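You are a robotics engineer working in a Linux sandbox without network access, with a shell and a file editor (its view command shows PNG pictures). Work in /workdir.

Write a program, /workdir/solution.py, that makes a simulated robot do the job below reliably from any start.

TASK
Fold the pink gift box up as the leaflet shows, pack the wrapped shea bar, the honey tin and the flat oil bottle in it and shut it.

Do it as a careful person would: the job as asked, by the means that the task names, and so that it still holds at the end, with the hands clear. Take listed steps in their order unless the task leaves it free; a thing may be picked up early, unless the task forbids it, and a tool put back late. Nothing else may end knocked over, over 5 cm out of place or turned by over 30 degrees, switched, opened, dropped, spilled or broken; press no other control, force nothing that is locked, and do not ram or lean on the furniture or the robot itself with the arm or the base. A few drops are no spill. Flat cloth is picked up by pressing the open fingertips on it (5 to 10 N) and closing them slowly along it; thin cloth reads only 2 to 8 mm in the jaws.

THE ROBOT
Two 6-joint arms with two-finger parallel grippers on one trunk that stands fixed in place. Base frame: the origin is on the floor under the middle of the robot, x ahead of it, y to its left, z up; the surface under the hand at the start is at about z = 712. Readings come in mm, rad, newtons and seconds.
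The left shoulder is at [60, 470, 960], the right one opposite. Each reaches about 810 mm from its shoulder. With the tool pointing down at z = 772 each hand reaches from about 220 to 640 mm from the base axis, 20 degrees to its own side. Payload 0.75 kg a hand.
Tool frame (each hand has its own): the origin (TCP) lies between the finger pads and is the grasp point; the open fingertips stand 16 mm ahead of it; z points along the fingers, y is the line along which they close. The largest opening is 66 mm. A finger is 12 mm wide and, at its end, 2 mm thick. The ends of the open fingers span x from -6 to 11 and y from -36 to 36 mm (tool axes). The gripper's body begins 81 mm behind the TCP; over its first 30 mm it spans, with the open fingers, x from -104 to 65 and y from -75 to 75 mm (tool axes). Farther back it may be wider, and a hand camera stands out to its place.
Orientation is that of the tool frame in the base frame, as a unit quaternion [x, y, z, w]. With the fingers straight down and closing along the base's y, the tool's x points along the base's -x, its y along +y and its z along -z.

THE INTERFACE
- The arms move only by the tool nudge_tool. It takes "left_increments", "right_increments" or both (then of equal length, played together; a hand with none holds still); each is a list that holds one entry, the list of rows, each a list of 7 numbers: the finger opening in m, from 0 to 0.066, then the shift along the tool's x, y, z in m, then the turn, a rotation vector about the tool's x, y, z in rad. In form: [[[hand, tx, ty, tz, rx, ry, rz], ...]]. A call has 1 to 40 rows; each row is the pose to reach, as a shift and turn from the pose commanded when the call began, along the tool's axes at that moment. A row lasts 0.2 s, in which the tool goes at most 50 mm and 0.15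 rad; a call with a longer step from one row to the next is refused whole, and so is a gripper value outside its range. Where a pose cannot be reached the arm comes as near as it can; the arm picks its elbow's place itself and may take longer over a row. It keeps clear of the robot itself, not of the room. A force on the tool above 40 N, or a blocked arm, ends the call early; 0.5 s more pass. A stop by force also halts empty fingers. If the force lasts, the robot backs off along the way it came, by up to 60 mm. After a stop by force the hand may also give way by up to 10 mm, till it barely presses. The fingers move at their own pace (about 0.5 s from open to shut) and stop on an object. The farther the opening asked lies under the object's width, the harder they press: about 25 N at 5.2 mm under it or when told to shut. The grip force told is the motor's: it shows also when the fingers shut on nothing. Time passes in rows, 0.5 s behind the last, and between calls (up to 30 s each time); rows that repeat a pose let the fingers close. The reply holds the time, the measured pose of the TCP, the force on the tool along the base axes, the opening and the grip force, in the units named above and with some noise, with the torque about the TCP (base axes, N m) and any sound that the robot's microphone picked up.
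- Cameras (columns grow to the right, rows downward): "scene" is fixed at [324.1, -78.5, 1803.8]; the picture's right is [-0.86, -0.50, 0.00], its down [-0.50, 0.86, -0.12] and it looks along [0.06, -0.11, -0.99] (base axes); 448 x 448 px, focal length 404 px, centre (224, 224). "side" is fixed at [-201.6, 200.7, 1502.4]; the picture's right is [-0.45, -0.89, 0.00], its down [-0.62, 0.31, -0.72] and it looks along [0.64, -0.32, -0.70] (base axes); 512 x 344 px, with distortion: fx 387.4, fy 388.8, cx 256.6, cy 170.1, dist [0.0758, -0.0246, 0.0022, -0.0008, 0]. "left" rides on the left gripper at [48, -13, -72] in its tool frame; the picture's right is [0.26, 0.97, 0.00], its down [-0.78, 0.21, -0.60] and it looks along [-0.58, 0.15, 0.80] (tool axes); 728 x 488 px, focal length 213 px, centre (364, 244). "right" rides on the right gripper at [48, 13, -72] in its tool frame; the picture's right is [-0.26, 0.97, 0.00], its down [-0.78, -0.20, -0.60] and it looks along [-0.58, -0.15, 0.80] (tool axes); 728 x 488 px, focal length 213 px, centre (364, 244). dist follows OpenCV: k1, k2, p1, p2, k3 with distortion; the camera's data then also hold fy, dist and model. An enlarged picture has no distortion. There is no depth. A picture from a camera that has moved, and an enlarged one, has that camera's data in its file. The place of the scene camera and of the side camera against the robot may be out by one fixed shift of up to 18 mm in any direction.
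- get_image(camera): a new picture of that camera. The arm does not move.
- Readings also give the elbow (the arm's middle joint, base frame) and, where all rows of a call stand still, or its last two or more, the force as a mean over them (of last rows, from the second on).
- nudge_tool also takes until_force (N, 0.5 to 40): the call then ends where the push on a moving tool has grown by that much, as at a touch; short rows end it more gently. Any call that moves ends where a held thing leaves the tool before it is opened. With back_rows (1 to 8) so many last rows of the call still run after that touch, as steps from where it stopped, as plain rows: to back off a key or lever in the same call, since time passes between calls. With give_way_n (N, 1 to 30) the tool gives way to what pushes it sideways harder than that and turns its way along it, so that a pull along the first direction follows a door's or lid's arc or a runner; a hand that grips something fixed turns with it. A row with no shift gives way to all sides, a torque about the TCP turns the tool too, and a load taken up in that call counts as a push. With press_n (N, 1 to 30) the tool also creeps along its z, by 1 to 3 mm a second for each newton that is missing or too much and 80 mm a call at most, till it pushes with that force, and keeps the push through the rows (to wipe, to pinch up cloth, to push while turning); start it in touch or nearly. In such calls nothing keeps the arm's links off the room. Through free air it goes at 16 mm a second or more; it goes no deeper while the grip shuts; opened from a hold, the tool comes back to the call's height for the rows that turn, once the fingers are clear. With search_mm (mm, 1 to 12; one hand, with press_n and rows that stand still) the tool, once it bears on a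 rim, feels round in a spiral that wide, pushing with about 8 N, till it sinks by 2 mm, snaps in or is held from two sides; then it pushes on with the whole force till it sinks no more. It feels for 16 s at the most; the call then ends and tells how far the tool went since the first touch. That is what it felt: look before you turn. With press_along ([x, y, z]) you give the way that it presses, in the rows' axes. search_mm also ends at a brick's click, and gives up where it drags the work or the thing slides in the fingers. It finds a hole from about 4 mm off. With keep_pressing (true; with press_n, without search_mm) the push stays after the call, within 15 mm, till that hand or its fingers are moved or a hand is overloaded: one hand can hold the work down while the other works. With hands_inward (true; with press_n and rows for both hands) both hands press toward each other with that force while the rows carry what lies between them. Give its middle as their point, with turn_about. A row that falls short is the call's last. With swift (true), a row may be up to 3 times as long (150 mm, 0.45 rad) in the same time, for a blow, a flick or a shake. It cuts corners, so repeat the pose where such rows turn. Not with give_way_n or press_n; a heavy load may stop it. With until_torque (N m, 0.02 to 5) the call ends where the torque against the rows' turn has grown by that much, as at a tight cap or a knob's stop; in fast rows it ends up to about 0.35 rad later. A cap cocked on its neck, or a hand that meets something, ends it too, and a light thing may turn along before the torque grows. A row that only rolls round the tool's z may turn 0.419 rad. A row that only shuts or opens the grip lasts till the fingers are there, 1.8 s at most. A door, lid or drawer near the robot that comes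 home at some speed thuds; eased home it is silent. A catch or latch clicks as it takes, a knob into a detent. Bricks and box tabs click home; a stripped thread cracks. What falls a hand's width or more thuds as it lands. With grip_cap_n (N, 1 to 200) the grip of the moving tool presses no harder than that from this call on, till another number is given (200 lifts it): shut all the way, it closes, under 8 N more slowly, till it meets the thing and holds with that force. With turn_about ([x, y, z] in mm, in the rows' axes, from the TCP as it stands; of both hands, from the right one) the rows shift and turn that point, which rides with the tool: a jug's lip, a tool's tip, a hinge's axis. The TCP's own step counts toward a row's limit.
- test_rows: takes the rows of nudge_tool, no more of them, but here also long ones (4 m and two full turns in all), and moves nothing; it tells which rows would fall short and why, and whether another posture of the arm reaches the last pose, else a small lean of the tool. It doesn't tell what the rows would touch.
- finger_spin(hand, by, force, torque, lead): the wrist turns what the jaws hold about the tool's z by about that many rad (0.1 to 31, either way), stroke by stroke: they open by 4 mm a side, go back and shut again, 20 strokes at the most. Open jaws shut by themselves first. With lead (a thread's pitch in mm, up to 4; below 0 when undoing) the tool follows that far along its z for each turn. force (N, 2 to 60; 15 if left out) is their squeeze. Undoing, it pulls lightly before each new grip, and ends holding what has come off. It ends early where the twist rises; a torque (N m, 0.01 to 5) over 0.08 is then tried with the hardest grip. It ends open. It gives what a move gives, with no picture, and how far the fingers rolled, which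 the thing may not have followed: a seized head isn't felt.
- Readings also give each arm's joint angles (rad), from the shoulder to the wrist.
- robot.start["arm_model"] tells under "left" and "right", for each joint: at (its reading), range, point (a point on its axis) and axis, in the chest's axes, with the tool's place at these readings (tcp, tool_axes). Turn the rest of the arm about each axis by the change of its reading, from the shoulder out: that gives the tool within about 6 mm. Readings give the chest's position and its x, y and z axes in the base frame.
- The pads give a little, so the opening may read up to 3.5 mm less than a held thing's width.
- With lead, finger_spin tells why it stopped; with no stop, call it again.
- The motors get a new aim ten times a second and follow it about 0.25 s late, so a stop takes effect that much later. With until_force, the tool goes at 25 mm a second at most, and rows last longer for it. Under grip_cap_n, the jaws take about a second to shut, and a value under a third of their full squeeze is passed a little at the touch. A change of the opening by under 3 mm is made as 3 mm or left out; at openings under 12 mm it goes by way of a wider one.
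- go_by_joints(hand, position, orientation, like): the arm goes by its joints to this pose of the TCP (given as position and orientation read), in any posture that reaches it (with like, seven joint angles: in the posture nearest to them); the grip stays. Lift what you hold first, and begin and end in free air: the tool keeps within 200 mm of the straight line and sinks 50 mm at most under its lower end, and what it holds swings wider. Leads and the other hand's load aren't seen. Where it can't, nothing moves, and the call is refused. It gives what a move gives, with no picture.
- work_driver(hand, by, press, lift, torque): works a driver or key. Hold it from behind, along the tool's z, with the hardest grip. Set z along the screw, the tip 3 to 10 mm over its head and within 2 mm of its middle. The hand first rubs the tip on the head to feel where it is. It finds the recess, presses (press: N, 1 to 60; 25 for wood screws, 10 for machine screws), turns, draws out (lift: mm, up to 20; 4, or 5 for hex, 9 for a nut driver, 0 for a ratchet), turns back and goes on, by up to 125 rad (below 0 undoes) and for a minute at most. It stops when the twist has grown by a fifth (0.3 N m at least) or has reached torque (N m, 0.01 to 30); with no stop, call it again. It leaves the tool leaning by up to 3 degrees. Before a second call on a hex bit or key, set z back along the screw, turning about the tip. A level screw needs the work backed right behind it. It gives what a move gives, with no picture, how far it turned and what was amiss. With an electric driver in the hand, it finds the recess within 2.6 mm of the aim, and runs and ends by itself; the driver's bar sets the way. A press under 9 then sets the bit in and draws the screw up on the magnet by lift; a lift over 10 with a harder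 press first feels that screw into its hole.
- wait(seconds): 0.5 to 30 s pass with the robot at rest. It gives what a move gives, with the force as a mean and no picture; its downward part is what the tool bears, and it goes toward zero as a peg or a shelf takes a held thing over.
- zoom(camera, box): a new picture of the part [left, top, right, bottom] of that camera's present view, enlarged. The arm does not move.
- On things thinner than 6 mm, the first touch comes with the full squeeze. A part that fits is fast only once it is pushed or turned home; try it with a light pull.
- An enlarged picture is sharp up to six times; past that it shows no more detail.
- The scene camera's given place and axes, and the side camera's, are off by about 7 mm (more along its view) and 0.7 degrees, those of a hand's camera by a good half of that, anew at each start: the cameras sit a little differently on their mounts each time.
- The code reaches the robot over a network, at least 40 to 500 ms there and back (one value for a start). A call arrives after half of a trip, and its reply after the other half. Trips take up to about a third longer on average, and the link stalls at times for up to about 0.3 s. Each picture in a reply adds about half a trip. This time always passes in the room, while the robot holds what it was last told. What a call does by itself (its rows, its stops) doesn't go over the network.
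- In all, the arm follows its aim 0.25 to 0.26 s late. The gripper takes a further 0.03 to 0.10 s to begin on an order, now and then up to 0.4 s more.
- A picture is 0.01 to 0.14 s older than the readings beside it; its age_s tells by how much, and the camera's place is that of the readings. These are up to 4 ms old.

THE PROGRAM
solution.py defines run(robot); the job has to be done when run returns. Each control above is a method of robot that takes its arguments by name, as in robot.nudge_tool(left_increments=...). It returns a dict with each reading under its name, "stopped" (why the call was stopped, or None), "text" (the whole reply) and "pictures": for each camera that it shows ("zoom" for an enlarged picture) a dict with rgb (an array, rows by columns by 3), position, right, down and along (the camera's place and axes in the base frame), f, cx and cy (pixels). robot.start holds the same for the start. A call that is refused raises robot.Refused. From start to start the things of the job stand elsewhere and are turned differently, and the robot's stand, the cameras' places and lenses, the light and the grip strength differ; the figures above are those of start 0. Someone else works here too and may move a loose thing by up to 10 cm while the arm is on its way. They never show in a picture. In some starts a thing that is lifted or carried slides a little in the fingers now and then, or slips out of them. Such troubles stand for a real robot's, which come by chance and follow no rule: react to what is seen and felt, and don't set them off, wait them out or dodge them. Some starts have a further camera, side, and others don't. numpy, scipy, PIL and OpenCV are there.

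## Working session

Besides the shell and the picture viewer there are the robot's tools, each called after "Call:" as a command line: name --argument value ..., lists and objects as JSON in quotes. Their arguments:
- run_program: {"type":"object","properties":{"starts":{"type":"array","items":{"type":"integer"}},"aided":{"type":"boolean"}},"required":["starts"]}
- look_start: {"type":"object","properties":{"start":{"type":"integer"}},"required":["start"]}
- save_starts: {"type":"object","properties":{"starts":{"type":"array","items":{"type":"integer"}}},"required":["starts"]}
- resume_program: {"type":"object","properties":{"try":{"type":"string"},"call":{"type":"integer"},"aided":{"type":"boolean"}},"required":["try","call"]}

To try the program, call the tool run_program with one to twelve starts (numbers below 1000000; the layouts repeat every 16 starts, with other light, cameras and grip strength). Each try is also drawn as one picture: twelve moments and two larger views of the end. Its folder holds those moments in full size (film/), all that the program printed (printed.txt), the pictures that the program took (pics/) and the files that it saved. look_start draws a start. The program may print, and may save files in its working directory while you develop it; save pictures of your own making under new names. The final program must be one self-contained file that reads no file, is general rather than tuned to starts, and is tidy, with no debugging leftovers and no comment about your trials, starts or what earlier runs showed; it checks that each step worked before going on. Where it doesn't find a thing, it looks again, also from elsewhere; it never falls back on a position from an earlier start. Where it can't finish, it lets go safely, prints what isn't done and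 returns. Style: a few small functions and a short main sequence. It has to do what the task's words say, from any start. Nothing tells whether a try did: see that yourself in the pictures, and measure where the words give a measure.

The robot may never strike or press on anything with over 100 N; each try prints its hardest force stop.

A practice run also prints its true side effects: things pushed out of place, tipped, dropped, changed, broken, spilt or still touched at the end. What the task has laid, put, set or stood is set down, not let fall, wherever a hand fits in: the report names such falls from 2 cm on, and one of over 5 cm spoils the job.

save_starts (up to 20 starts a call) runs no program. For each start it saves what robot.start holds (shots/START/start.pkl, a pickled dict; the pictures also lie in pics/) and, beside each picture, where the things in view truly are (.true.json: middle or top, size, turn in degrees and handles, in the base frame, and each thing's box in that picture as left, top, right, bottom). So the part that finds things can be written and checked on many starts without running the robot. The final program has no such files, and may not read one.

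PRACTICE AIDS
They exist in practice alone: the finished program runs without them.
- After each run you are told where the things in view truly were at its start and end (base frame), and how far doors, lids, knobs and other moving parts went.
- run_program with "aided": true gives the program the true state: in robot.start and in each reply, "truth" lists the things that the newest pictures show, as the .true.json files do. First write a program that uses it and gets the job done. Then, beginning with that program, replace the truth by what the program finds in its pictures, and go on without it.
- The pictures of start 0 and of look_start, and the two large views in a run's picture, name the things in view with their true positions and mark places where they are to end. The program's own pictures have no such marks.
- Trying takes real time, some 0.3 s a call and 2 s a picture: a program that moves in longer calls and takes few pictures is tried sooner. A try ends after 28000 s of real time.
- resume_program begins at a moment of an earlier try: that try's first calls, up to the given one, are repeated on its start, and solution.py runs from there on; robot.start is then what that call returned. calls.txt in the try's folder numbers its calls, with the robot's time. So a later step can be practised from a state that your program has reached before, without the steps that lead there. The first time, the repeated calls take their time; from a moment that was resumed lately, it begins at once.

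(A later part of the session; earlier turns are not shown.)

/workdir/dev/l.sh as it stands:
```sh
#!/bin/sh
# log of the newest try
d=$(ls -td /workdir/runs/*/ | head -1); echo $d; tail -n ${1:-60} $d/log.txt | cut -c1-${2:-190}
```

```bash
cd /workdir; dev/l.sh
```

```text
/workdir/runs/013_start15/
1 R 4s [128.6 110.1 140. ] e [ 0.4 -1.4  2. ] F [ 2  2 -1] w 0.0 (432 -93 713 y178 t0)  
2 L 8s [ -8.  -49.4  36.1] e [ 2.   0.6 -3.9] F [-2  2  1] w 0.0 (432 -93 713 y178 t0)  
3 L 10s [ -9.9 -50.2   7.4] e [ 0.1  0.8 -0.6] F [-5  4  5] w 0.0 (432 -94 713 y178 t0)  
4 L 11s [-10.3 -49.9   6.7] e [-0.4  1.1 -1.3] F [ 4 -4 15] w 0.0 (432 -94 713 y178 t0)  
5 look scene (432 -94 713 y178 t0) 
variant 0 10
6 R 14s [142.6  29.4  25.6] e [ 0.6 -0.6  0.6] F [-2 -2  1] w 0.0 (432 -94 713 y178 t0)  
7 R 16s [141.2  28.3   3.3] e [-0.8 -1.7  1.3] F [-3 -4  5] w 0.0 (432 -94 713 y178 t0)  
8 R 17s [141.1  28.3   3.3] e [-0.9 -1.7  1.3] F [-3 -4 11] w 0.0 (432 -94 713 y178 t0)  
9 R 19s [141.2  28.2   3.4] e [ 5.2 -1.8  1.4] F [-5 -4  8] w 0.0 (432 -94 713 y178 t0)  
10 R 20s [135.2  29.1   3.6] e [-1.8 -1.9  1.7] F [-8 -4  3] w 0.0 (434 -93 713 y178 t0)  
11 R 22s [135.4  27.8   5.8] e [-2.1 -0.9 -0.1] F [-6  0  0] w 0.0 (436 -92 713 y179 t0) RS=1 
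12 R 23s [116.9  30.8  13.7] e [-18.6   3.1   3.7] F [ 0  0 -2] w 0.0 (437 -92 713 y180 t0) RS=1 
13 R 25s [114.4  31.1  19.4] e [-16.6   1.1   3.4] F [ 0  1 -2] w 0.0 (437 -92 713 y180 t0) RS=1 
14 R 26s [144.5  30.3  24.5] e [-0.5  0.3 -0.5] F [ 3  3 -3] w 0.0 (437 -92 713 y180 t0) RS=1 
variant -10 10
15 R 28s [140.4  29.4  24.8] e [-1.6 -0.6 -0.2] F [-2 -2  2] w 0.0 (437 -92 713 y180 t0) RS=1 
16 R 30s [140.7  29.7   3.4] e [-1.3 -1.3  1. ] F [-2 -4  4] w 0.0 (437 -91 713 y180 t0) RS=1 
17 R 31s [140.6  29.6   3.4] e [-1.4 -1.4  1. ] F [-2 -2  7] w 0.0 (437 -91 713 y180 t0) RS=1 
18 R 33s [140.6  29.4   3.4] e [ 4.6 -0.6  1.1] F [-6 -6 10] w 0.0 (437 -91 713 y180 t0) RS=1 
19 R 34s [135.7  25.5   4.3] e [-1.8 -2.1  2. ] F [-8 -2  2] w 0.0 (439 -91 713 y-179 t0)  
20 R 36s [119.2  32.6   8.6] e [-17.4   5.    2.3] F [ 0  0 -2] w 0.0 (440 -91 713 y-178 t0)  
21 R 37s [116.1  31.8  13.3] e [-17.9   1.8   3. ] F [ 1  2 -3] w 0.0 (440 -91 713 y-178 t0)  
22 R 39s [114.1  32.8  19.3] e [-16.9   2.8   3. ] F [ 0  0 -1] w 0.0 (440 -91 713 y-178 t0)  
23 R 40s [145.3  28.2  24.4] e [ 0.3 -1.8 -0.6] F [ 2  1 -2] w 0.0 (440 -91 713 y-178 t0)  
variant 12 10
24 R 42s [142.   29.2  24.4] e [ 0.  -0.8 -0.6] F [ 1  3 -3] w 0.0 (440 -91 713 y-178 t0)  
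25 R 44s [141.6  26.7   3.7] e [-0.4 -3.3  1.3] F [-3 -4  5] w 0.0 (440 -91 713 y-178 t0)  
26 R 46s [141.3  26.7   3.6] e [-0.7 -3.3  1.3] F [0 1 5] w 0.0 (440 -91 713 y-178 t0)  
27 R 47s [141.3  26.6   3.6] e [ 5.3 -3.4  1.2] F [-6 -2  7] w 0.0 (440 -91 713 y-178 t0)  
28 R 48s [135.3  30.5   3.7] e [-1.7 -0.4  1.3] F [-6 -3  2] w 0.0 (442 -90 713 y-178 t0)  
29 R 50s [121.7  31.8  10.8] e [-14.8   4.2   4.4] F [ 0  0 -2] w 0.0 (443 -90 713 y-177 t0)  
30 R 52s [119.9  32.4  14.4] e [-14.1   2.4   4. ] F [ 1  1 -2] w 0.0 (443 -90 713 y-177 t0)  
31 R 53s [117.2  32.8  20.6] e [-13.8   2.8   4.2] F [-1  0 -3] w 0.0 (443 -90 713 y-177 t0)  
32 R 54s [144.8  29.6  25.1] e [-0.2 -0.4  0.1] F [ 2  2 -2] w 0.0 (443 -90 713 y-177 t0)  
variant 25 10
33 R 56s [141.1  31.2  24.7] e [-0.9  1.2 -0.3] F [1 1 2] w 0.0 (443 -90 713 y-177 t0)  
34 R 58s [139.4  28.6   3.9] e [-2.6 -1.4  1.1] F [-2 -3  6] w 0.0 (443 -90 713 y-177 t0)  
35 R 59s [138.6  28.    3.6] e [-3.4 -2.   0.8] F [-1 -2  8] w 0.0 (443 -90 713 y-177 t0)  
36 R 61s [138.6  27.7   3.5] e [ 2.6 -2.3  0.7] F [-6 -6 14] w 0.0 (443 -90 713 y-177 t0)  
37 R 62s [135.8  29.2   3.8] e [-0.2 -0.7  1. ] F [-7 -2  2] w 0.0 (444 -90 713 y-177 t0)  
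38 R 64s [121.5  34.5  11.1] e [-16.6   8.4   4.3] F [-1  0 -2] w 0.0 (446 -89 713 y-175 t0)  
39 R 66s [121.2  37.4  13.9] e [-12.8   7.4   3. ] F [ 1  3 -3] w 0.0 (446 -89 713 y-175 t0)  
40 R 67s [118.6  37.6  20.1] e [-12.4   7.6   3.3] F [-1  0 -2] w 0.0 (446 -89 713 y-175 t0)  
41 R 68s [143.7  30.2  27.8] e [-1.3  0.2  2.8] F [ 1  2 -2] w 0.0 (446 -89 713 y-175 t0)  
```

```bash
cd /workdir; ls; ls dev runs; cat dev/core.py
```

```text
__pycache__
dev
pics
runs
shots
solution.py
start0
dev:
b.sh
cal1.py
cal2.py
cal3.py
core.py
fr.py
harness.py
kin.py
l.sh
lib0.py
mont.py
off.py
pnp.py
tools.py

runs:
002_start0
003_start15
004_start15
005_start15
005_start3
006_start15
006_start3
007_start15
008_start15
009_start15
010_start15
011_start15
012_start15
013_start15
import re

import cv2
import numpy as np
from scipy.ndimage import map_coordinates
from scipy.spatial.transform import Rotation

UP = np.array([0.0, 0.0, 1.0])
TIP = np.array([3.0, 0.0, 16.0])  # middle of the shut fingertips, tool frame
JOINTS = [0, 1, 3, 4, 5, 6]
DEAD_BAND = np.radians([0.22, 0.72, 0.47, 0.2, 0.2, 0.35])  # lag of each joint through friction
STIFFNESS = 1000 * np.array([70, 265, 210, 78, 55, 10])  # of each joint, N mm per rad


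def unit(v):
    v = np.asarray(v, float)
    return v / np.linalg.norm(v)


def turn(rotvec):
    return cv2.Rodrigues(np.asarray(rotvec, float))[0]


def turn_of(R):
    return Rotation.from_matrix(R).as_rotvec()


def spin(axis, degrees):
    return turn(unit(axis) * np.radians(degrees))


def axes(z, y):
    z = unit(z)
    y = unit(y - z * (z @ y))
    return np.column_stack([np.cross(y, z), y, z])


def lean(azimuth, tilt, roll=0.0):
    """Tool pointing down with its wrist leaning towards an azimuth; at roll 0 the jaws close across the lean."""
    u = spin(UP, azimuth)[:, 0]
    t = np.radians(tilt)
    return axes(-u * np.sin(t) - UP * np.cos(t), np.cross(u, UP)) @ spin(UP, roll)


def swung(pose, point, axis, degrees, grip=None):
    """A pose turned about a line."""
    R = spin(axis, degrees)
    return point + R @ (pose[0] - point), R @ pose[1], pose[2] if grip is None else grip


class Arm:
    """One arm: its kinematics, the error of its readings and the pose it was last told."""

    def __init__(self, name, start):
        model = start["arm_model"][name]
        chest = np.array(start["chest position"], float)
        self.name = name
        self.side = 1 if name == "left" else -1
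        self.rest = np.array(model["at"])[JOINTS]
        self.range = np.array(model["range"])[JOINTS]
        self.points = np.array(model["point"])[JOINTS] + chest
        self.axes = np.array([unit(model["axis"][j]) for j in JOINTS])
        self.tcp = np.array(model["tcp"]) + chest
        self.tool = Rotation.from_matrix(np.array(model["tool_axes"]).T).as_matrix()
        self.error = np.zeros(18)  # joint zeros, base shift and turn, camera shift and turn
        self.update(start)
        self.told = self.read
        self.lag = np.zeros(6)
        self.push = np.zeros(3)  # force that the fingertips are to exert
        self.strain = np.zeros(6)
        self.aim = (*self.pose(), 66.0)
        self.aim_q = self.q

    def update(self, reply):
        self.read = (np.array(reply[self.name + "_position"], float),
                     Rotation.from_quat(reply[self.name + "_orientation"]).as_matrix())
        self.q = np.array(reply[self.name + "_joint angles"])[JOINTS]
        self.width = reply[self.name + "_gripper_width"]
        self.force = np.array(reply[self.name + "_force"], float)

    def chain(self, q):
        """TCP, tool axes, and a point and the direction of each joint's axis."""
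        R, shift, points, directions = np.eye(3), np.zeros(3), [], []
        for point, axis, angle in zip(self.points, self.axes, q - self.rest):
            points.append(R @ point + shift)
            directions.append(R @ axis)
            step = turn(axis * angle)
            shift = shift + R @ (point - step @ point)
            R = R @ step
        return R @ self.tcp + shift, R @ self.tool, np.array(points), np.array(directions)

    def effect(self, q, point):
        """How joint angles and a shift and turn of the arm's base move a point that rides on the tool."""
        _, _, points, directions = self.chain(q)
        eye = np.eye(3)
        return np.block([[np.cross(directions, point - points).T, eye, np.cross(eye, point - points[1]).T],
                         [directions.T, 0 * eye, eye]])

    def true_chain(self, q):
        p, R, points, directions = self.chain(q + self.error[:6])
        tilt = turn(self.error[9:12])
        return tilt @ (p - points[1]) + points[1] + self.error[6:9], tilt @ R, points, directions

    def corrected(self, read, q):
        """The true TCP and tool axes behind a reading."""
        p, R = self.chain(q)[:2]
        true_p, true_R = self.true_chain(q)[:2]
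        return read[0] + true_p - p, true_R @ R.T @ read[1]

    def pose(self):
        """Where the fingertips truly are, and the tool's axes."""
        p, R = self.corrected(self.read, self.q)
        return p + R @ TIP, R

    def solve(self, tip, R, q):
        """Joint angles near q that put the fingertips there, and by how much they miss."""
        goal = tip - R @ TIP
        for _ in range(40):
            p, now, points, directions = self.true_chain(q)
            miss = np.r_[goal - p, 200 * turn_of(R @ now.T)]
            if np.linalg.norm(miss) < 0.05:
                break
            J = np.vstack([np.cross(directions, p - points).T, 200 * directions.T])
            step = np.linalg.solve(J.T @ J + 25 * np.eye(6), J.T @ miss)
            q = np.clip(q + step * min(1, 0.4 / np.abs(step).max()), *self.range.T)
        return q, np.linalg.norm(miss)

    def line(self, tip=None, R=None, grip=None, speed=30, start=None):
        """Evenly spaced poses from the present aim (or from start) to a new one."""
        tip0, R0, grip0 = start or self.aim
        tip = tip0 if tip is None else np.array(tip, float)
        swing = np.zeros(3) if R is None else turn_of(R @ R0.T)
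        rows = int(max(np.linalg.norm(tip - tip0) / speed, np.linalg.norm(swing) / min(0.11, speed / 100))) + 1
        return [(tip0 + (tip - tip0) * t, turn(swing * t) @ R0, grip0 if grip is None else grip)
                for t in np.arange(1, rows + 1) / rows]

    def commands(self, path):
        """The poses to tell the motors so that the fingertips follow a path in spite of errors and friction."""
        q, lag, out = self.aim_q, self.lag, []
        for tip, R, grip in path:
            new, miss = self.solve(tip, R, q)
            if miss > 3:
                print("REACH", self.name, tip, miss, new)
            strain = self.effect(new, tip)[:3, :6].T @ self.push / STIFFNESS
            lag = np.clip(lag + (new + strain - q - self.strain) / np.radians(0.15), -1, 1)
            q, self.strain = new, strain
            out.append((*self.chain(q + strain + lag * DEAD_BAND)[:2], grip, q, lag))
        return out


class Rig:
    """Both arms and the cameras."""

    def __init__(self, robot):
        self.robot = robot
        self.left, self.right = Arm("left", robot.start), Arm("right", robot.start)
        self.arms = (self.left, self.right)

    def call(self, tool, **arguments):
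        reply = getattr(self.robot, tool)(**arguments)
        if "left_position" in reply:
            for arm in self.arms:
                arm.update(reply)
        return reply

    def play(self, paths, **options):
        """Runs the arms along their paths together; returns why they were stopped, if they were."""
        count = max(len(path) for path in paths.values())
        paths = {arm: path + path[-1:] * (count - len(path)) for arm, path in paths.items()}
        for first in range(0, count, 40):
            plans = {arm: arm.commands(path[first:first + 40]) for arm, path in paths.items()}
            for arm, plan in plans.items():
                p0, R0 = arm.told
                options[arm.name + "_increments"] = [[
                    [float(np.clip(grip, 0, 66)) / 1000, *((p - p0) @ R0 / 1000).tolist(), *turn_of(R0.T @ R).tolist()]
                    for p, R, grip, _, _ in plan]]
            reply = self.call("nudge_tool", **options)
            stopped = reply["stopped"]
            for arm, plan in plans.items():
                arm.told, (arm.aim_q, arm.lag) = plan[-1][:2], plan[-1][3:]
                arm.aim = paths[arm][first + len(plan) - 1]
                if stopped:
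                    arm.told, arm.aim_q, arm.lag = arm.read, arm.q, np.zeros(6)
                    arm.aim = (*arm.pose(), arm.aim[2])
            self.after(paths, reply)
            if stopped:
                return stopped

    def after(self, paths, reply):
        pass

    def move(self, arm, tip=None, R=None, grip=None, speed=30, hold=0, **options):
        path = arm.line(tip, R, grip, speed)
        return self.play({arm: path + path[-1:] * hold}, **options)
```

```bash
cd /workdir; cat dev/harness.py; cat dev/b.sh dev/l.sh dev/off.py dev/tools.py; cat dev/pnp.py
```

```text
# ---------------------------------------------------------------- development harness
import builtins,pickle,glob,copy
np.set_printoptions(precision=1, suppress=True, linewidth=220)
_LOG=open('log.txt','w')
def print(*a,**k): builtins.print(*a,**k,file=_LOG,flush=True)
SHORT={'left side':'LS','right side':'RS','left front ear':'LFE','right front ear':'RFE','left back ear':'LBE','right back ear':'RBE','front wall':'FW','wall top':'WT','inner wall':'IW','back wall':'BW','lid':'LID','lid flap':'FLAP','left lid wing':'LW','right lid wing':'RW'}
class DevRig(Rig):
    def __init__(s,robot):
        s.n=0; s.states={}; s.truth=robot.start.get('truth'); s.cams={k:{a:b for a,b in c.items() if a!='rgb'}|{'shape':c['rgb'].shape} for k,c in robot.start['pictures'].items()}; s.clock=0; s.seen={}
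        Rig.__init__(s,robot); s.note()
    def call(s,tool,**k):
        r=Rig.call(s,tool,**k); s.n+=1
        if 'truth' in r: s.truth=r['truth']; s.note()
        s.clock=r.get('clock',s.clock)
        m=[l for l in r['text'].split('\n') if not re.match('clock|left_|right_|chest |(left|right) joints allow|[0-9.]+ times|taken|stopped in|$',l)]
        if m: print('   TEXT',m)
        if tool!='nudge_tool': s.save()
        return r
    def note(s):
        s.now={x['name']:x for x in s.truth or []}; s.seen.update(s.now)
    def save(s):
        d={k:v for k,v in s.__dict__.items() if k not in('robot','states')}
        d['arms']=None; d['left']=s.left.__dict__; d['right']=s.right.__dict__
        if 'box' in d and hasattr(d['box'],'__dict__'): d['box']=d['box'].__dict__
        with open('states.pkl','ab') as f: pickle.dump(d,f)
    def tr(s):
        d=s.now; b=d.get('pink gift box')
        return '%s %s'%('(%d %d %d y%d t%d)'%(*b['centre'],b['yaw'],b['tilt']) if b else '',' '.join('%s=%d'%(v,d['pink gift box '+k]['now']) for k,v in SHORT.items() if 'pink gift box '+k in d and abs(d['pink gift box '+k]['now'])>.5))
    def after(s,paths,r):
        for a in paths:
            p,R=a.pose(); b=s.seen.get('pink gift box')
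            loc=(p-[*b['centre'][:2],712])@spin(UP,b['yaw']) if b else p
            e=(p-a.aim[0])@spin(UP,b['yaw']) if b else p-a.aim[0]
            print(s.n,a.name[0].upper(),'%.0fs'%s.clock,loc,'e',e,'F',np.round(a.force).astype(int),'w',a.width,s.tr(),(r['stopped'] or '')[:90])
        s.save()
    def look(s,cam,pt,half):
        c=s.cams[cam]; d=np.array(pt,float)-c['position']; z=d@c['along']; u=c['cx']+c['f']*(d@c['right'])/z; v=c['cy']+c['f']*(d@c['down'])/z
        H,W=c['shape'][:2]; hv=half*H/W; u=np.clip(u,half,W-half); v=np.clip(v,hv,H-hv)
        r=s.call('zoom',camera=cam,box=[int(u-half),int(v-hv),int(u+half),int(v+hv)]); print(s.n,'look',cam,s.tr()); return r['pictures']['zoom']
    def B(s,x,y,z=0):
        b=s.seen['pink gift box']; return np.array([*b['centre'][:2],712.])+spin(UP,b['yaw'])@[x,y,z]
def resume(robot,run,call):
    f=open('/workdir/runs/%s/states.pkl'%run,'rb')
    while True:
        d=pickle.load(f)
        if d['n']==call: break
    g=DevRig.__new__(DevRig); g.__dict__.update(d); g.robot=robot
    for h in('left','right'):
        a=Arm.__new__(Arm); a.__dict__.update(d[h]); setattr(g,h,a)
    if isinstance(d.get('box'),dict): g.box=Box.__new__(Box); g.box.__dict__.update(d['box'])
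    g.arms=(g.left,g.right); g.save(); return g
def known15(g):
    for a,x in((g.left,[0.63,0.01,-0.34,-3.23,1.98,-1.86,4.74,-2.04,-5.14,-0.09,0.2,0.09,3.97,-4.29,2.1,0.04,0.51,-0.06]),(g.right,[0.13,-0.37,-0.15,0.32,-0.71,-0.64,0.31,0.99,2.5,0.1,-0.03,-0.03,-0.54,-3.56,2.64,0.14,0.73,0.01])):
        a.error=np.r_[np.radians(x[:6]),x[12:15],np.radians(x[15:18]),x[6:9],np.radians(x[9:12])]; a.aim=(*a.pose(),66.)
#!/bin/sh
# build solution.py from the library, the harness and an experiment on stdin
cd /workdir; cat dev/core.py $(ls dev/more*.py 2>/dev/null) dev/harness.py - > solution.py; python3 -m py_compile solution.py
#!/bin/sh
# log of the newest try
d=$(ls -td /workdir/runs/*/ | head -1); echo $d; tail -n ${1:-60} $d/log.txt | cut -c1-${2:-190}
# offline access to the library and to saved states
import sys,os,pickle,glob,builtins
os.chdir('/tmp')
src=''.join(open(f).read() for f in ['/workdir/dev/core.py']+sorted(glob.glob('/workdir/dev/more*.py'))+['/workdir/dev/harness.py'])
exec(src.replace("def print(*a,**k): builtins.print(*a,**k,file=_LOG,flush=True)",""))
os.chdir('/workdir')
def states(run):
    f=open('/workdir/runs/%s/states.pkl'%run,'rb');out=[]
    while True:
        try: d=pickle.load(f)
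        except EOFError: return out
        for h in('left','right'):
            a=Arm.__new__(Arm); a.__dict__.update(d[h]); d[h]=a
        out.append(d)
def start(s): return pickle.load(open(f'/workdir/shots/{s}/start.pkl','rb'))
import json,numpy as np,cv2
from PIL import Image
def load(p):
    c=json.load(open(p.replace('.png','.json')))
    for k in('position','right','down','along'): c[k]=np.array(c[k],float)
    c['rgb']=np.array(Image.open(p).convert('RGB')); return c
def project(c,P):
    d=np.asarray(P,float)-c['position']; z=d@c['along']
    return np.stack([c['cx']+c['f']*(d@c['right'])/z,c['cy']+c['f']*(d@c['down'])/z],-1)
import numpy as np,cv2
from scipy.spatial.transform import Rotation as Rot
from scipy.ndimage import map_coordinates
from tools import project
HALF=[(0,-172.5),(29.5,-172.5),(31,-175.5),(63.5,-175.5),(65,-172.5),(80.7,-172.5),(83.3,-126.7),(83.5,-120),(89.5,-120),(89.5,-128),(122.8,-128),(132.8,-108),(132.8,-69.5),(134.8,-69.5),(134.8,69),(132.8,69),(132.8,104.5),(122.8,124.3),(89.5,124.3),(89.5,120),(83,120),(83,126.5),(90,129.5),(97,134.5),(104,141.5),(113,155),(121.5,170),(121.5,232),(83,247.5),(83,254),(77,254),(66,294.5),(0,294.5)]
OUT=np.array(HALF+[(-x,y) for x,y in HALF[-2:0:-1]])
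SLOT=np.array([(29.5,-67.2),(29.5,-62.7),(65.5,-62.7),(65.5,-67.2)])
def samples(poly,step=4,minlen=7):
    P=[];N=[];I=[]
    for i,(a,b) in enumerate(zip(poly,np.roll(poly,-1,0))):
        L=np.linalg.norm(b-a)
        if L<minlen: continue
        d=(b-a)/L;n=max(1,int((L-3)/step))
        for t in (np.arange(n)+.5)/n: P.append(a+d*(1.5+t*(L-3)));N.append([d[1],-d[0]]);I.append(i)
    return np.array(P),np.array(N),np.array(I)
def pinkness(rgb):
    l=np.log(cv2.GaussianBlur(rgb.astype(np.float32),(0,0),.7)+8)
    return l[...,0]+l[...,2]-2*l[...,1], l
def feat(rgb):
    f,l=pinkness(rgb); m=(f>.15)&(l[...,0]-l[...,1]>.15)&(l[...,2]-l[...,1]>-.18)&(l[...,0]>np.log(60))
    return f,l,m
def moved(c,x):
    R=Rot.from_rotvec(x[3:]).as_matrix(); d=dict(c); d['position']=c['position']+x[:3]
    for k in('right','down','along'): d[k]=R@c[k]
    return d
def find_edges(c,F,P,Pn,w):
    f,l,m=F; uv=project(c,P); t=project(c,P+np.cross(Pn,[0,0,1]))-uv; n=np.c_[-t[:,1],t[:,0]]; n/=np.linalg.norm(n,axis=1)[:,None]
    n*=np.sign(((project(c,P+Pn)-uv)*n).sum(1))[:,None]
    H,W=f.shape; ok=(uv>6).all(1)&(uv[:,0]<W-6)&(uv[:,1]<H-6)&((P-c['position'])@c['along']>20)
    s=np.arange(-w-3,w+3.01,.5); S=uv[:,None]+s[None,:,None]*n[:,None]-.5
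    g=lambda a:map_coordinates(a,[S[...,1],S[...,0]],order=1,mode='nearest')
    ff,mm,rr,gg=g(f),g(m.astype(np.float32)),g(l[...,0]),g(l[...,0]-l[...,2])
    d=(ff[:,4:-8]-ff[:,8:-4])*(mm[:,:-12]>.5)*(mm[:,12:]<.5)*((rr[:,12:]>rr[:,:-12]-.55))
    k=d.argmax(1); i=np.arange(len(P)); ok&=(d[i,k]>.06)&(k>0)&(k<d.shape[1]-1)
    k=np.clip(k,1,d.shape[1]-2); a,b,e=d[i,k-1],d[i,k],d[i,k+1]; off=s[k+6]+.25*(a-e)/np.minimum(a-2*b+e,-1e-6)
    return ok,uv+off[:,None]*n,n
def pnp(c,bc,yaw):
    a=np.radians(yaw);Rb=Rot.from_rotvec([0,0,a]).as_matrix()
    p,n,I=samples(OUT); P=np.c_[p,np.zeros(len(p))]@Rb.T+[bc[0],bc[1],715]; Pn=np.c_[n,np.zeros(len(p))]@Rb.T
    F=feat(c['rgb']); x=np.zeros(6); prior=1/np.array([15,15,15,.08,.08,.08])
    for w in(30,30,20,20,12,8,5,3,3,3):
        ok,uv,n=find_edges(moved(c,x),F,P,Pn,w)
        if ok.sum()<20: return None
        res=lambda x:((project(moved(c,x),P[ok])-uv[ok])*n[ok]).sum(1)
        for _ in range(3):
            r=res(x);J=np.stack([(res(x+e)-r)/e.sum() for e in np.diag([.1]*3+[1e-4]*3)],1)
            wt=1/(1+(r/(w/5))**2)/max(w/4,1)**2; Hs=J.T@(J*wt[:,None])+np.diag(prior**2)
            x=x-np.linalg.solve(Hs,J.T@(wt*r)+prior**2*x)
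    return x,Hs,ok,uv,n,res(x),P,I
```

View /workdir/start0/pics/000_scene.png

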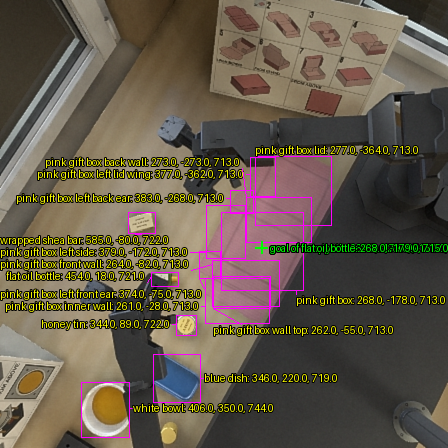

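```bash
cd /workdir; cat runs/013_start15/log.txt | cut -c1-170 | tail -40; tail -40 solution.py; ls runs/013_start15 runs/013_start15/pics; cat shots/15/pics/000_scene.true.json | head -c 3000
```

```text
variant 0 10
6 R 14s [142.6  29.4  25.6] e [ 0.6 -0.6  0.6] F [-2 -2  1] w 0.0 (432 -94 713 y178 t0)  
7 R 16s [141.2  28.3   3.3] e [-0.8 -1.7  1.3] F [-3 -4  5] w 0.0 (432 -94 713 y178 t0)  
8 R 17s [141.1  28.3   3.3] e [-0.9 -1.7  1.3] F [-3 -4 11] w 0.0 (432 -94 713 y178 t0)  
9 R 19s [141.2  28.2   3.4] e [ 5.2 -1.8  1.4] F [-5 -4  8] w 0.0 (432 -94 713 y178 t0)  
10 R 20s [135.2  29.1   3.6] e [-1.8 -1.9  1.7] F [-8 -4  3] w 0.0 (434 -93 713 y178 t0)  
11 R 22s [135.4  27.8   5.8] e [-2.1 -0.9 -0.1] F [-6  0  0] w 0.0 (436 -92 713 y179 t0) RS=1 
12 R 23s [116.9  30.8  13.7] e [-18.6   3.1   3.7] F [ 0  0 -2] w 0.0 (437 -92 713 y180 t0) RS=1 
13 R 25s [114.4  31.1  19.4] e [-16.6   1.1   3.4] F [ 0  1 -2] w 0.0 (437 -92 713 y180 t0) RS=1 
14 R 26s [144.5  30.3  24.5] e [-0.5  0.3 -0.5] F [ 3  3 -3] w 0.0 (437 -92 713 y180 t0) RS=1 
variant -10 10
15 R 28s [140.4  29.4  24.8] e [-1.6 -0.6 -0.2] F [-2 -2  2] w 0.0 (437 -92 713 y180 t0) RS=1 
16 R 30s [140.7  29.7   3.4] e [-1.3 -1.3  1. ] F [-2 -4  4] w 0.0 (437 -91 713 y180 t0) RS=1 
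17 R 31s [140.6  29.6   3.4] e [-1.4 -1.4  1. ] F [-2 -2  7] w 0.0 (437 -91 713 y180 t0) RS=1 
18 R 33s [140.6  29.4   3.4] e [ 4.6 -0.6  1.1] F [-6 -6 10] w 0.0 (437 -91 713 y180 t0) RS=1 
19 R 34s [135.7  25.5   4.3] e [-1.8 -2.1  2. ] F [-8 -2  2] w 0.0 (439 -91 713 y-179 t0)  
20 R 36s [119.2  32.6   8.6] e [-17.4   5.    2.3] F [ 0  0 -2] w 0.0 (440 -91 713 y-178 t0)  
21 R 37s [116.1  31.8  13.3] e [-17.9   1.8   3. ] F [ 1  2 -3] w 0.0 (440 -91 713 y-178 t0)  
22 R 39s [114.1  32.8  19.3] e [-16.9   2.8   3. ] F [ 0  0 -1] w 0.0 (440 -91 713 y-178 t0)  
23 R 40s [145.3  28.2  24.4] e [ 0.3 -1.8 -0.6] F [ 2  1 -2] w 0.0 (440 -91 713 y-178 t0)  
variant 12 10
24 R 42s [142.   29.2  24.4] e [ 0.  -0.8 -0.6] F [ 1  3 -3] w 0.0 (440 -91 713 y-178 t0)  
25 R 44s [141.6  26.7   3.7] e [-0.4 -3.3  1.3] F [-3 -4  5] w 0.0 (440 -91 713 y-178 t0)  
26 R 46s [141.3  26.7   3.6] e [-0.7 -3.3  1.3] F [0 1 5] w 0.0 (440 -91 713 y-178 t0)  
27 R 47s [141.3  26.6   3.6] e [ 5.3 -3.4  1.2] F [-6 -2  7] w 0.0 (440 -91 713 y-178 t0)  
28 R 48s [135.3  30.5   3.7] e [-1.7 -0.4  1.3] F [-6 -3  2] w 0.0 (442 -90 713 y-178 t0)  
29 R 50s [121.7  31.8  10.8] e [-14.8   4.2   4.4] F [ 0  0 -2] w 0.0 (443 -90 713 y-177 t0)  
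30 R 52s [119.9  32.4  14.4] e [-14.1   2.4   4. ] F [ 1  1 -2] w 0.0 (443 -90 713 y-177 t0)  
31 R 53s [117.2  32.8  20.6] e [-13.8   2.8   4.2] F [-1  0 -3] w 0.0 (443 -90 713 y-177 t0)  
32 R 54s [144.8  29.6  25.1] e [-0.2 -0.4  0.1] F [ 2  2 -2] w 0.0 (443 -90 713 y-177 t0)  
variant 25 10
33 R 56s [141.1  31.2  24.7] e [-0.9  1.2 -0.3] F [1 1 2] w 0.0 (443 -90 713 y-177 t0)  
34 R 58s [139.4  28.6   3.9] e [-2.6 -1.4  1.1] F [-2 -3  6] w 0.0 (443 -90 713 y-177 t0)  
35 R 59s [138.6  28.    3.6] e [-3.4 -2.   0.8] F [-1 -2  8] w 0.0 (443 -90 713 y-177 t0)  
36 R 61s [138.6  27.7   3.5] e [ 2.6 -2.3  0.7] F [-6 -6 14] w 0.0 (443 -90 713 y-177 t0)  
37 R 62s [135.8  29.2   3.8] e [-0.2 -0.7  1. ] F [-7 -2  2] w 0.0 (444 -90 713 y-177 t0)  
38 R 64s [121.5  34.5  11.1] e [-16.6   8.4   4.3] F [-1  0 -2] w 0.0 (446 -89 713 y-175 t0)  
39 R 66s [121.2  37.4  13.9] e [-12.8   7.4   3. ] F [ 1  3 -3] w 0.0 (446 -89 713 y-175 t0)  
40 R 67s [118.6  37.6  20.1] e [-12.4   7.6   3.3] F [-1  0 -2] w 0.0 (446 -89 713 y-175 t0)  
41 R 68s [143.7  30.2  27.8] e [-1.3  0.2  2.8] F [ 1  2 -2] w 0.0 (446 -89 713 y-175 t0)  
        s.save()
    def look(s,cam,pt,half):
        c=s.cams[cam]; d=np.array(pt,float)-c['position']; z=d@c['along']; u=c['cx']+c['f']*(d@c['right'])/z; v=c['cy']+c['f']*(d@c['down'])/z
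        H,W=c['shape'][:2]; hv=half*H/W; u=np.clip(u,half,W-half); v=np.clip(v,hv,H-hv)
        r=s.call('zoom',camera=cam,box=[int(u-half),int(v-hv),int(u+half),int(v+hv)]); print(s.n,'look',cam,s.tr()); return r['pictures']['zoom']
    def B(s,x,y,z=0):
        b=s.seen['pink gift box']; return np.array([*b['centre'][:2],712.])+spin(UP,b['yaw'])@[x,y,z]
def resume(robot,run,call):
    f=open('/workdir/runs/%s/states.pkl'%run,'rb')
    while True:
        d=pickle.load(f)
        if d['n']==call: break
    g=DevRig.__new__(DevRig); g.__dict__.update(d); g.robot=robot
    for h in('left','right'):
        a=Arm.__new__(Arm); a.__dict__.update(d[h]); setattr(g,h,a)
    if isinstance(d.get('box'),dict): g.box=Box.__new__(Box); g.box.__dict__.update(d['box'])
    g.arms=(g.left,g.right); g.save(); return g
def known15(g):
    for a,x in((g.left,[0.63,0.01,-0.34,-3.23,1.98,-1.86,4.74,-2.04,-5.14,-0.09,0.2,0.09,3.97,-4.29,2.1,0.04,0.51,-0.06]),(g.right,[0.13,-0.37,-0.15,0.32,-0.71,-0.64,0.31,0.99,2.5,0.1,-0.03,-0.03,-0.54,-3.56,2.64,0.14,0.73,0.01])):
        a.error=np.r_[np.radians(x[:6]),x[12:15],np.radians(x[15:18]),x[6:9],np.radians(x[9:12])]; a.aim=(*a.pose(),66.)
def run(robot):
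    g=DevRig(robot); known15(g); L,R=g.arms; B=g.B
    ey=unit(B(0,1)-B(0,0)); ex=unit(B(1,0)-B(0,0))
    g.move(R,[300,-200,850],lean(-92,10),0)
    g.move(L,B(-10,-50,40),lean(90,35),0); g.move(L,B(-10,-50,8),speed=10)
    L.push=np.array([0,0,-12.]); g.move(L,hold=2)
    g.look('scene',[380,-90,713],70)
    for out,along in((0,10),(-10,10),(12,10),(25,10)):
        print('variant',out,along)
        RR=spin(ey,out)@lean(-92,along); z=8.5*np.sin(np.radians(along))+2*abs(np.sin(np.radians(out)))+.5
        g.move(R,B(142,30,25),RR); g.move(R,B(142,30,z),speed=5)
        R.push=-2*UP; g.move(R,hold=1)
        g.move(R,B(136,30,z),speed=3)
        R.push=-2*UP-5*ex; g.move(R,B(135,30,z),speed=3,hold=1)
        R.push=-6*ex; g.move(R,B(135,30,z+4),speed=2)
        g.move(R,B(134,30,z+8),speed=2)
        g.move(R,B(131,30,z+14),speed=3)
        if g.now['pink gift box right side']['now']>4: break
        R.push=0*UP; g.move(R,B(145,30,25))
    g.call('get_image',camera='right')
runs/013_start15:
calls.txt
film
film.png
log.txt
pics
printed.txt
solution.py
states.pkl

runs/013_start15/pics:
000_left.json
000_left.png
000_right.json
000_right.png
000_scene.json
000_scene.png
000_side.json
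000_side.png
006_zoom.json
006_zoom.png
053_right.json
053_right.png
{"time_s": 0.0, "things": [{"name": "pink gift box", "centre": [432.0, -93.0, 713.0], "size": [173.0, 143.0, 3.0], "yaw": 178.0, "tilt": 0, "foot_top_z": [712.0, 715.0], "box": [182, 197, 237, 257]}, {"name": "wrapped shea bar", "centre": [586.0, 116.0, 722.0], "size": [62.0, 40.0, 20.0], "yaw": -154.0, "tilt": 0, "foot_top_z": [712.0, 732.0], "box": [259, 273, 277, 296]}, {"name": "pink gift box inside", "top": [432.0, -94.0, 715.0], "size": [146.0, 106.0], "yaw": 178.0}, {"name": "honey tin", "centre": [274.0, 125.0, 722.0], "size": [51.0, 51.0, 20.0], "yaw": -2.0, "tilt": 0, "foot_top_z": [712.0, 732.0], "box": [275, 181, 291, 197]}, {"name": "flat oil bottle", "centre": [470.0, 131.0, 721.0], "size": [36.0, 70.0, 18.0], "yaw": 162.0, "tilt": 0, "foot_top_z": [712.0, 730.0], "box": [266, 241, 289, 258]}, {"name": "pink gift box right side", "centre": [321.0, -88.0, 713.0], "moves": "turns", "axis": [0.04, 1.0, 0.0], "pivot": [345.0, -89.0, 713.0], "now": 0.0, "shut_open": [90.0, 0.0], "box": [195, 183, 239, 205]}, {"name": "pink gift box right front ear", "centre": [325.0, 9.0, 713.0], "handles": [[330.0, 32.0, 713.0]], "moves": "turns", "axis": [1.0, -0.04, 0.0], "pivot": [323.0, -20.0, 713.0], "now": -0.0, "shut_open": [90.0, 0.0], "box": [236, 192, 256, 208]}, {"name": "pink gift box right back ear", "centre": [317.0, -183.0, 713.0], "handles": [[321.0, -204.0, 713.0]], "moves": "turns", "axis": [-1.0, 0.04, 0.0], "pivot": [318.0, -156.0, 713.0], "now": 0.0, "shut_open": [90.0, 0.0], "box": [179, 182, 198, 196]}, {"name": "pink gift box front wall", "centre": [436.0, 3.0, 713.0], "moves": "turns", "axis": [1.0, -0.04, 0.0], "pivot": [435.0, -21.0, 713.0], "now": -0.0, "shut_open": [90.0, 0.0], "box":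 [227, 205, 251, 260]}, {"name": "pink gift box back wall", "centre": [428.0, -188.0, 713.0], "moves": "turns", "axis": [-1.0, 0.04, 0.0], "pivot": [429.0, -164.0, 713.0], "now": -0.0, "shut_open": [90.0, 0.0], "box": [168, 194, 194, 248]}, {"name": "pink gift box wall top", "centre": [437.0, 30.0, 713.0], "moves": "turns", "axis": [1.0, -0.04, 0.0], "pivot": [437.0, 27.0, 713.0], "now": -0.0, "shut_open": [90.0, 0.0], "box": [242, 209, 253, 259]}, {"name": "pink gift box inner wall", "centre": [438.0, 57.0, 713.0], "handles": [[438.0, 73.0, 713.0]], "moves": "turns", "axis": [1.0, -0.04, 0.0], "pivot": [437.0, 34.0, 713.0], "now": 0.0, "shut_open": [90.0, 0.0], "box": [244, 209, 267, 261]}, {"name": "pink gift box right lid wing", "centre": [324.0, -278.0, 713.0], "handles": [[310.0, -288.0, 713.0]], "moves": "turns", "axis": [0.04, 1.0, 0.0], "pivot": [342.0, -276.0, 713.0], "now": 0.0, "shut_open": [90.0, 0.0], "box": [142, 178, 178, 195]}, {"name": "pink gift box left side", "centre": [542.0, -97.0, 713.0], "moves": "turns", "axis": [-0.04, -1.0, 0.0], "pivot": [518.0, -96.0, 713.0], "now": 0.0, "shut_open": [90.0, 0.0], "box": [180, 248, 226, 272]}, {"name": "blue dish", "centre": [396.0, 270.0, 719.0], "size": [215.0, 75.0, 14.0], "yaw": 0
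```

```bash
cd /workdir; for r in 010 011; do sed -n '/^def run/,$p' runs/${r}_start15/solution.py; cut -c1-150 runs/${r}_start15/log.txt | head -24; done
```

```text
def run(robot):
    g=DevRig(robot); known15(g); L,R=g.arms; B=g.B
    g.move(L,[300,330,950])
    ey=unit(B(0,1)-B(0,0)); ex=unit(B(1,0)-B(0,0))
    RR=spin(ey,2)@lean(-92,25)
    print(RR@[0,1,0],ex)
    g.move(R,B(107,0,60),RR,66)
    g.move(R,B(107,0,12))
    g.move(R,B(107,0,5),speed=5)
    R.push=np.array([0,0,-6.]); g.move(R,hold=2)
    g.look('scene',[380,-90,713],70); g.call('get_image',camera='right')
    g.move(R,grip=60,hold=3)
    g.move(R,grip=56,hold=3)
    g.call('get_image',camera='right')
    a0=R.aim; piv=B(79,0,3)
    for deg,w in((4,56),(8,56),(12,56),(16,53),(20,53),(20,50),(20,40),(20,30)):
        g.play({R:[swung(a0,piv,-ey,deg,w)]*2})
        if deg==12: g.call('get_image',camera='right')
    g.call('get_image',camera='right')
    g.look('scene',[380,-90,713],70)
1 L 2s [ 146.  -417.5  239.4] e [-0.6  0.7  1.4] F [ 1 -2  1] w 65.9 (432 -93 713 y178 t0)  
[-1.  0. -0.] [-1.  0.  0.]
2 R 6s [107.9   0.5  59.1] e [ 0.9  0.5 -0.9] F [0 1 0] w 65.9 (432 -93 713 y178 t0)  
3 R 8s [107.    1.1  12.6] e [-0.   1.1  0.6] F [-2 -2  1] w 65.9 (432 -93 713 y178 t0)  
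4 R 9s [105.4   0.3   6.5] e [-1.6 -0.7  1.5] F [-1 -2  4] w 65.9 (432 -92 713 y178 t0)  
5 R 10s [105.2   0.3   6.3] e [-1.7 -0.7  1.3] F [0 2 8] w 65.9 (432 -92 713 y178 t0)  
6 look scene (432 -92 713 y178 t0) 
   TEXT ['taken']
8 R 14s [103.3   0.2   6.3] e [-1.6 -0.8  1.3] F [ 1  0 12] w 60.8 (430 -92 713 y178 t0)  
9 R 16s [105.3   0.3   6.1] e [-0.6 -0.6  1.1] F [ 0  0 10] w 57.7 (431 -92 713 y178 t0) RS=0 
   TEXT ['taken']
11 R 18s [105.1   0.1   8. ] e [-0.6 -0.9  1.2] F [-2 -4 11] w 57.7 (431 -92 713 y178 t0) RS=5 
12 R 19s [104.3  -0.5  10.2] e [-1.1 -1.5  1.4] F [-4 -6 13] w 57.3 (431 -92 713 y178 t0) RS=10 
13 R 21s [103.1  -0.3  12.1] e [-1.8 -1.3  1.5] F [-2 -3 12] w 55.4 (431 -92 713 y178 t0)  
   TEXT ['taken']
15 R 23s [101.6  -0.3  13.9] e [-2.8 -1.2  1.5] F [-2 -3 10] w 52.3 (431 -92 713 y178 t0)  
16 R 24s [100.8  -0.6  15.8] e [-2.9 -1.6  1.7] F [-2 -3 10] w 51.9 (431 -92 713 y178 t0)  
17 R 26s [99.2 -0.5 15.2] e [-3.5 -1.4  1.1] F [-1 -1  9] w 48.8 (430 -92 713 y178 t0)  
18 R 27s [96.   0.6 14.2] e [-3.6 -1.2  0.1] F [ 0 -2  6] w 39.4 (427 -91 713 y178 t0)  
19 R 29s [95.3  0.8 12.7] e [-3.4 -1.  -1.4] F [1 0 4] w 30.4 (426 -91 713 y178 t0)  
   TEXT ['taken']
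21 look scene (426 -91 713 y178 t0) 
def run(robot):
    g=resume(robot,'010_start15',9); L,R=g.arms; B=g.B
    ey=unit(B(0,1)-B(0,0)); ex=unit(B(1,0)-B(0,0))
    a0=R.aim; piv=B(79,0,3)
    for deg,w in((4,53),(7,50),(10,47),(12,44),(14,40),(14,30),(14,20),(14,10),(14,0)):
        g.play({R:[swung(a0,piv,-ey,deg,w)]*2})
    g.call('get_image',camera='right')
    g.look('scene',[380,-90,713],70)
10 R 17s [106.   -0.5   8.1] e [ 0.2 -1.4  1.3] F [-4 -5 13] w 55.0 (431 -92 713 y178 t0) RS=5 
11 R 18s [107.6   1.    9.5] e [ 1.1 -1.9  1.2] F [-5 -4 11] w 51.5 (432 -92 713 y177 t0) RS=8 
12 R 20s [108.2   0.4  10.6] e [ 1.  -2.5  1. ] F [-3 -2  9] w 46.4 (433 -92 713 y177 t0)  
13 R 21s [107.    0.7  11.3] e [ 0.1 -2.2  0.7] F [-4 -3 11] w 42.9 (433 -92 713 y177 t0)  
14 R 23s [104.8   0.5  11.6] e [-0.9 -2.3  0.2] F [-2 -2  9] w 39.8 (432 -92 713 y177 t0)  
15 R 24s [101.7  -0.7  10.7] e [-1.  -1.6 -0.7] F [0 0 5] w 29.6 (429 -92 713 y178 t0)  
16 R 26s [99.5 -0.4  9.8] e [-1.2 -1.2 -1.7] F [-2 -2  7] w 19.5 (427 -92 713 y178 t0)  
17 R 28s [97.5  1.8  9. ] e [-1.2  0.1 -2.5] F [-1 -1  4] w 10.5 (425 -91 713 y178 t0)  
18 R 29s [95.2  1.8  7.8] e [-1.4  0.1 -3.7] F [1 0 5] w 0.0 (423 -91 713 y178 t0)  
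20 look scene (423 -91 713 y178 t0) 
```

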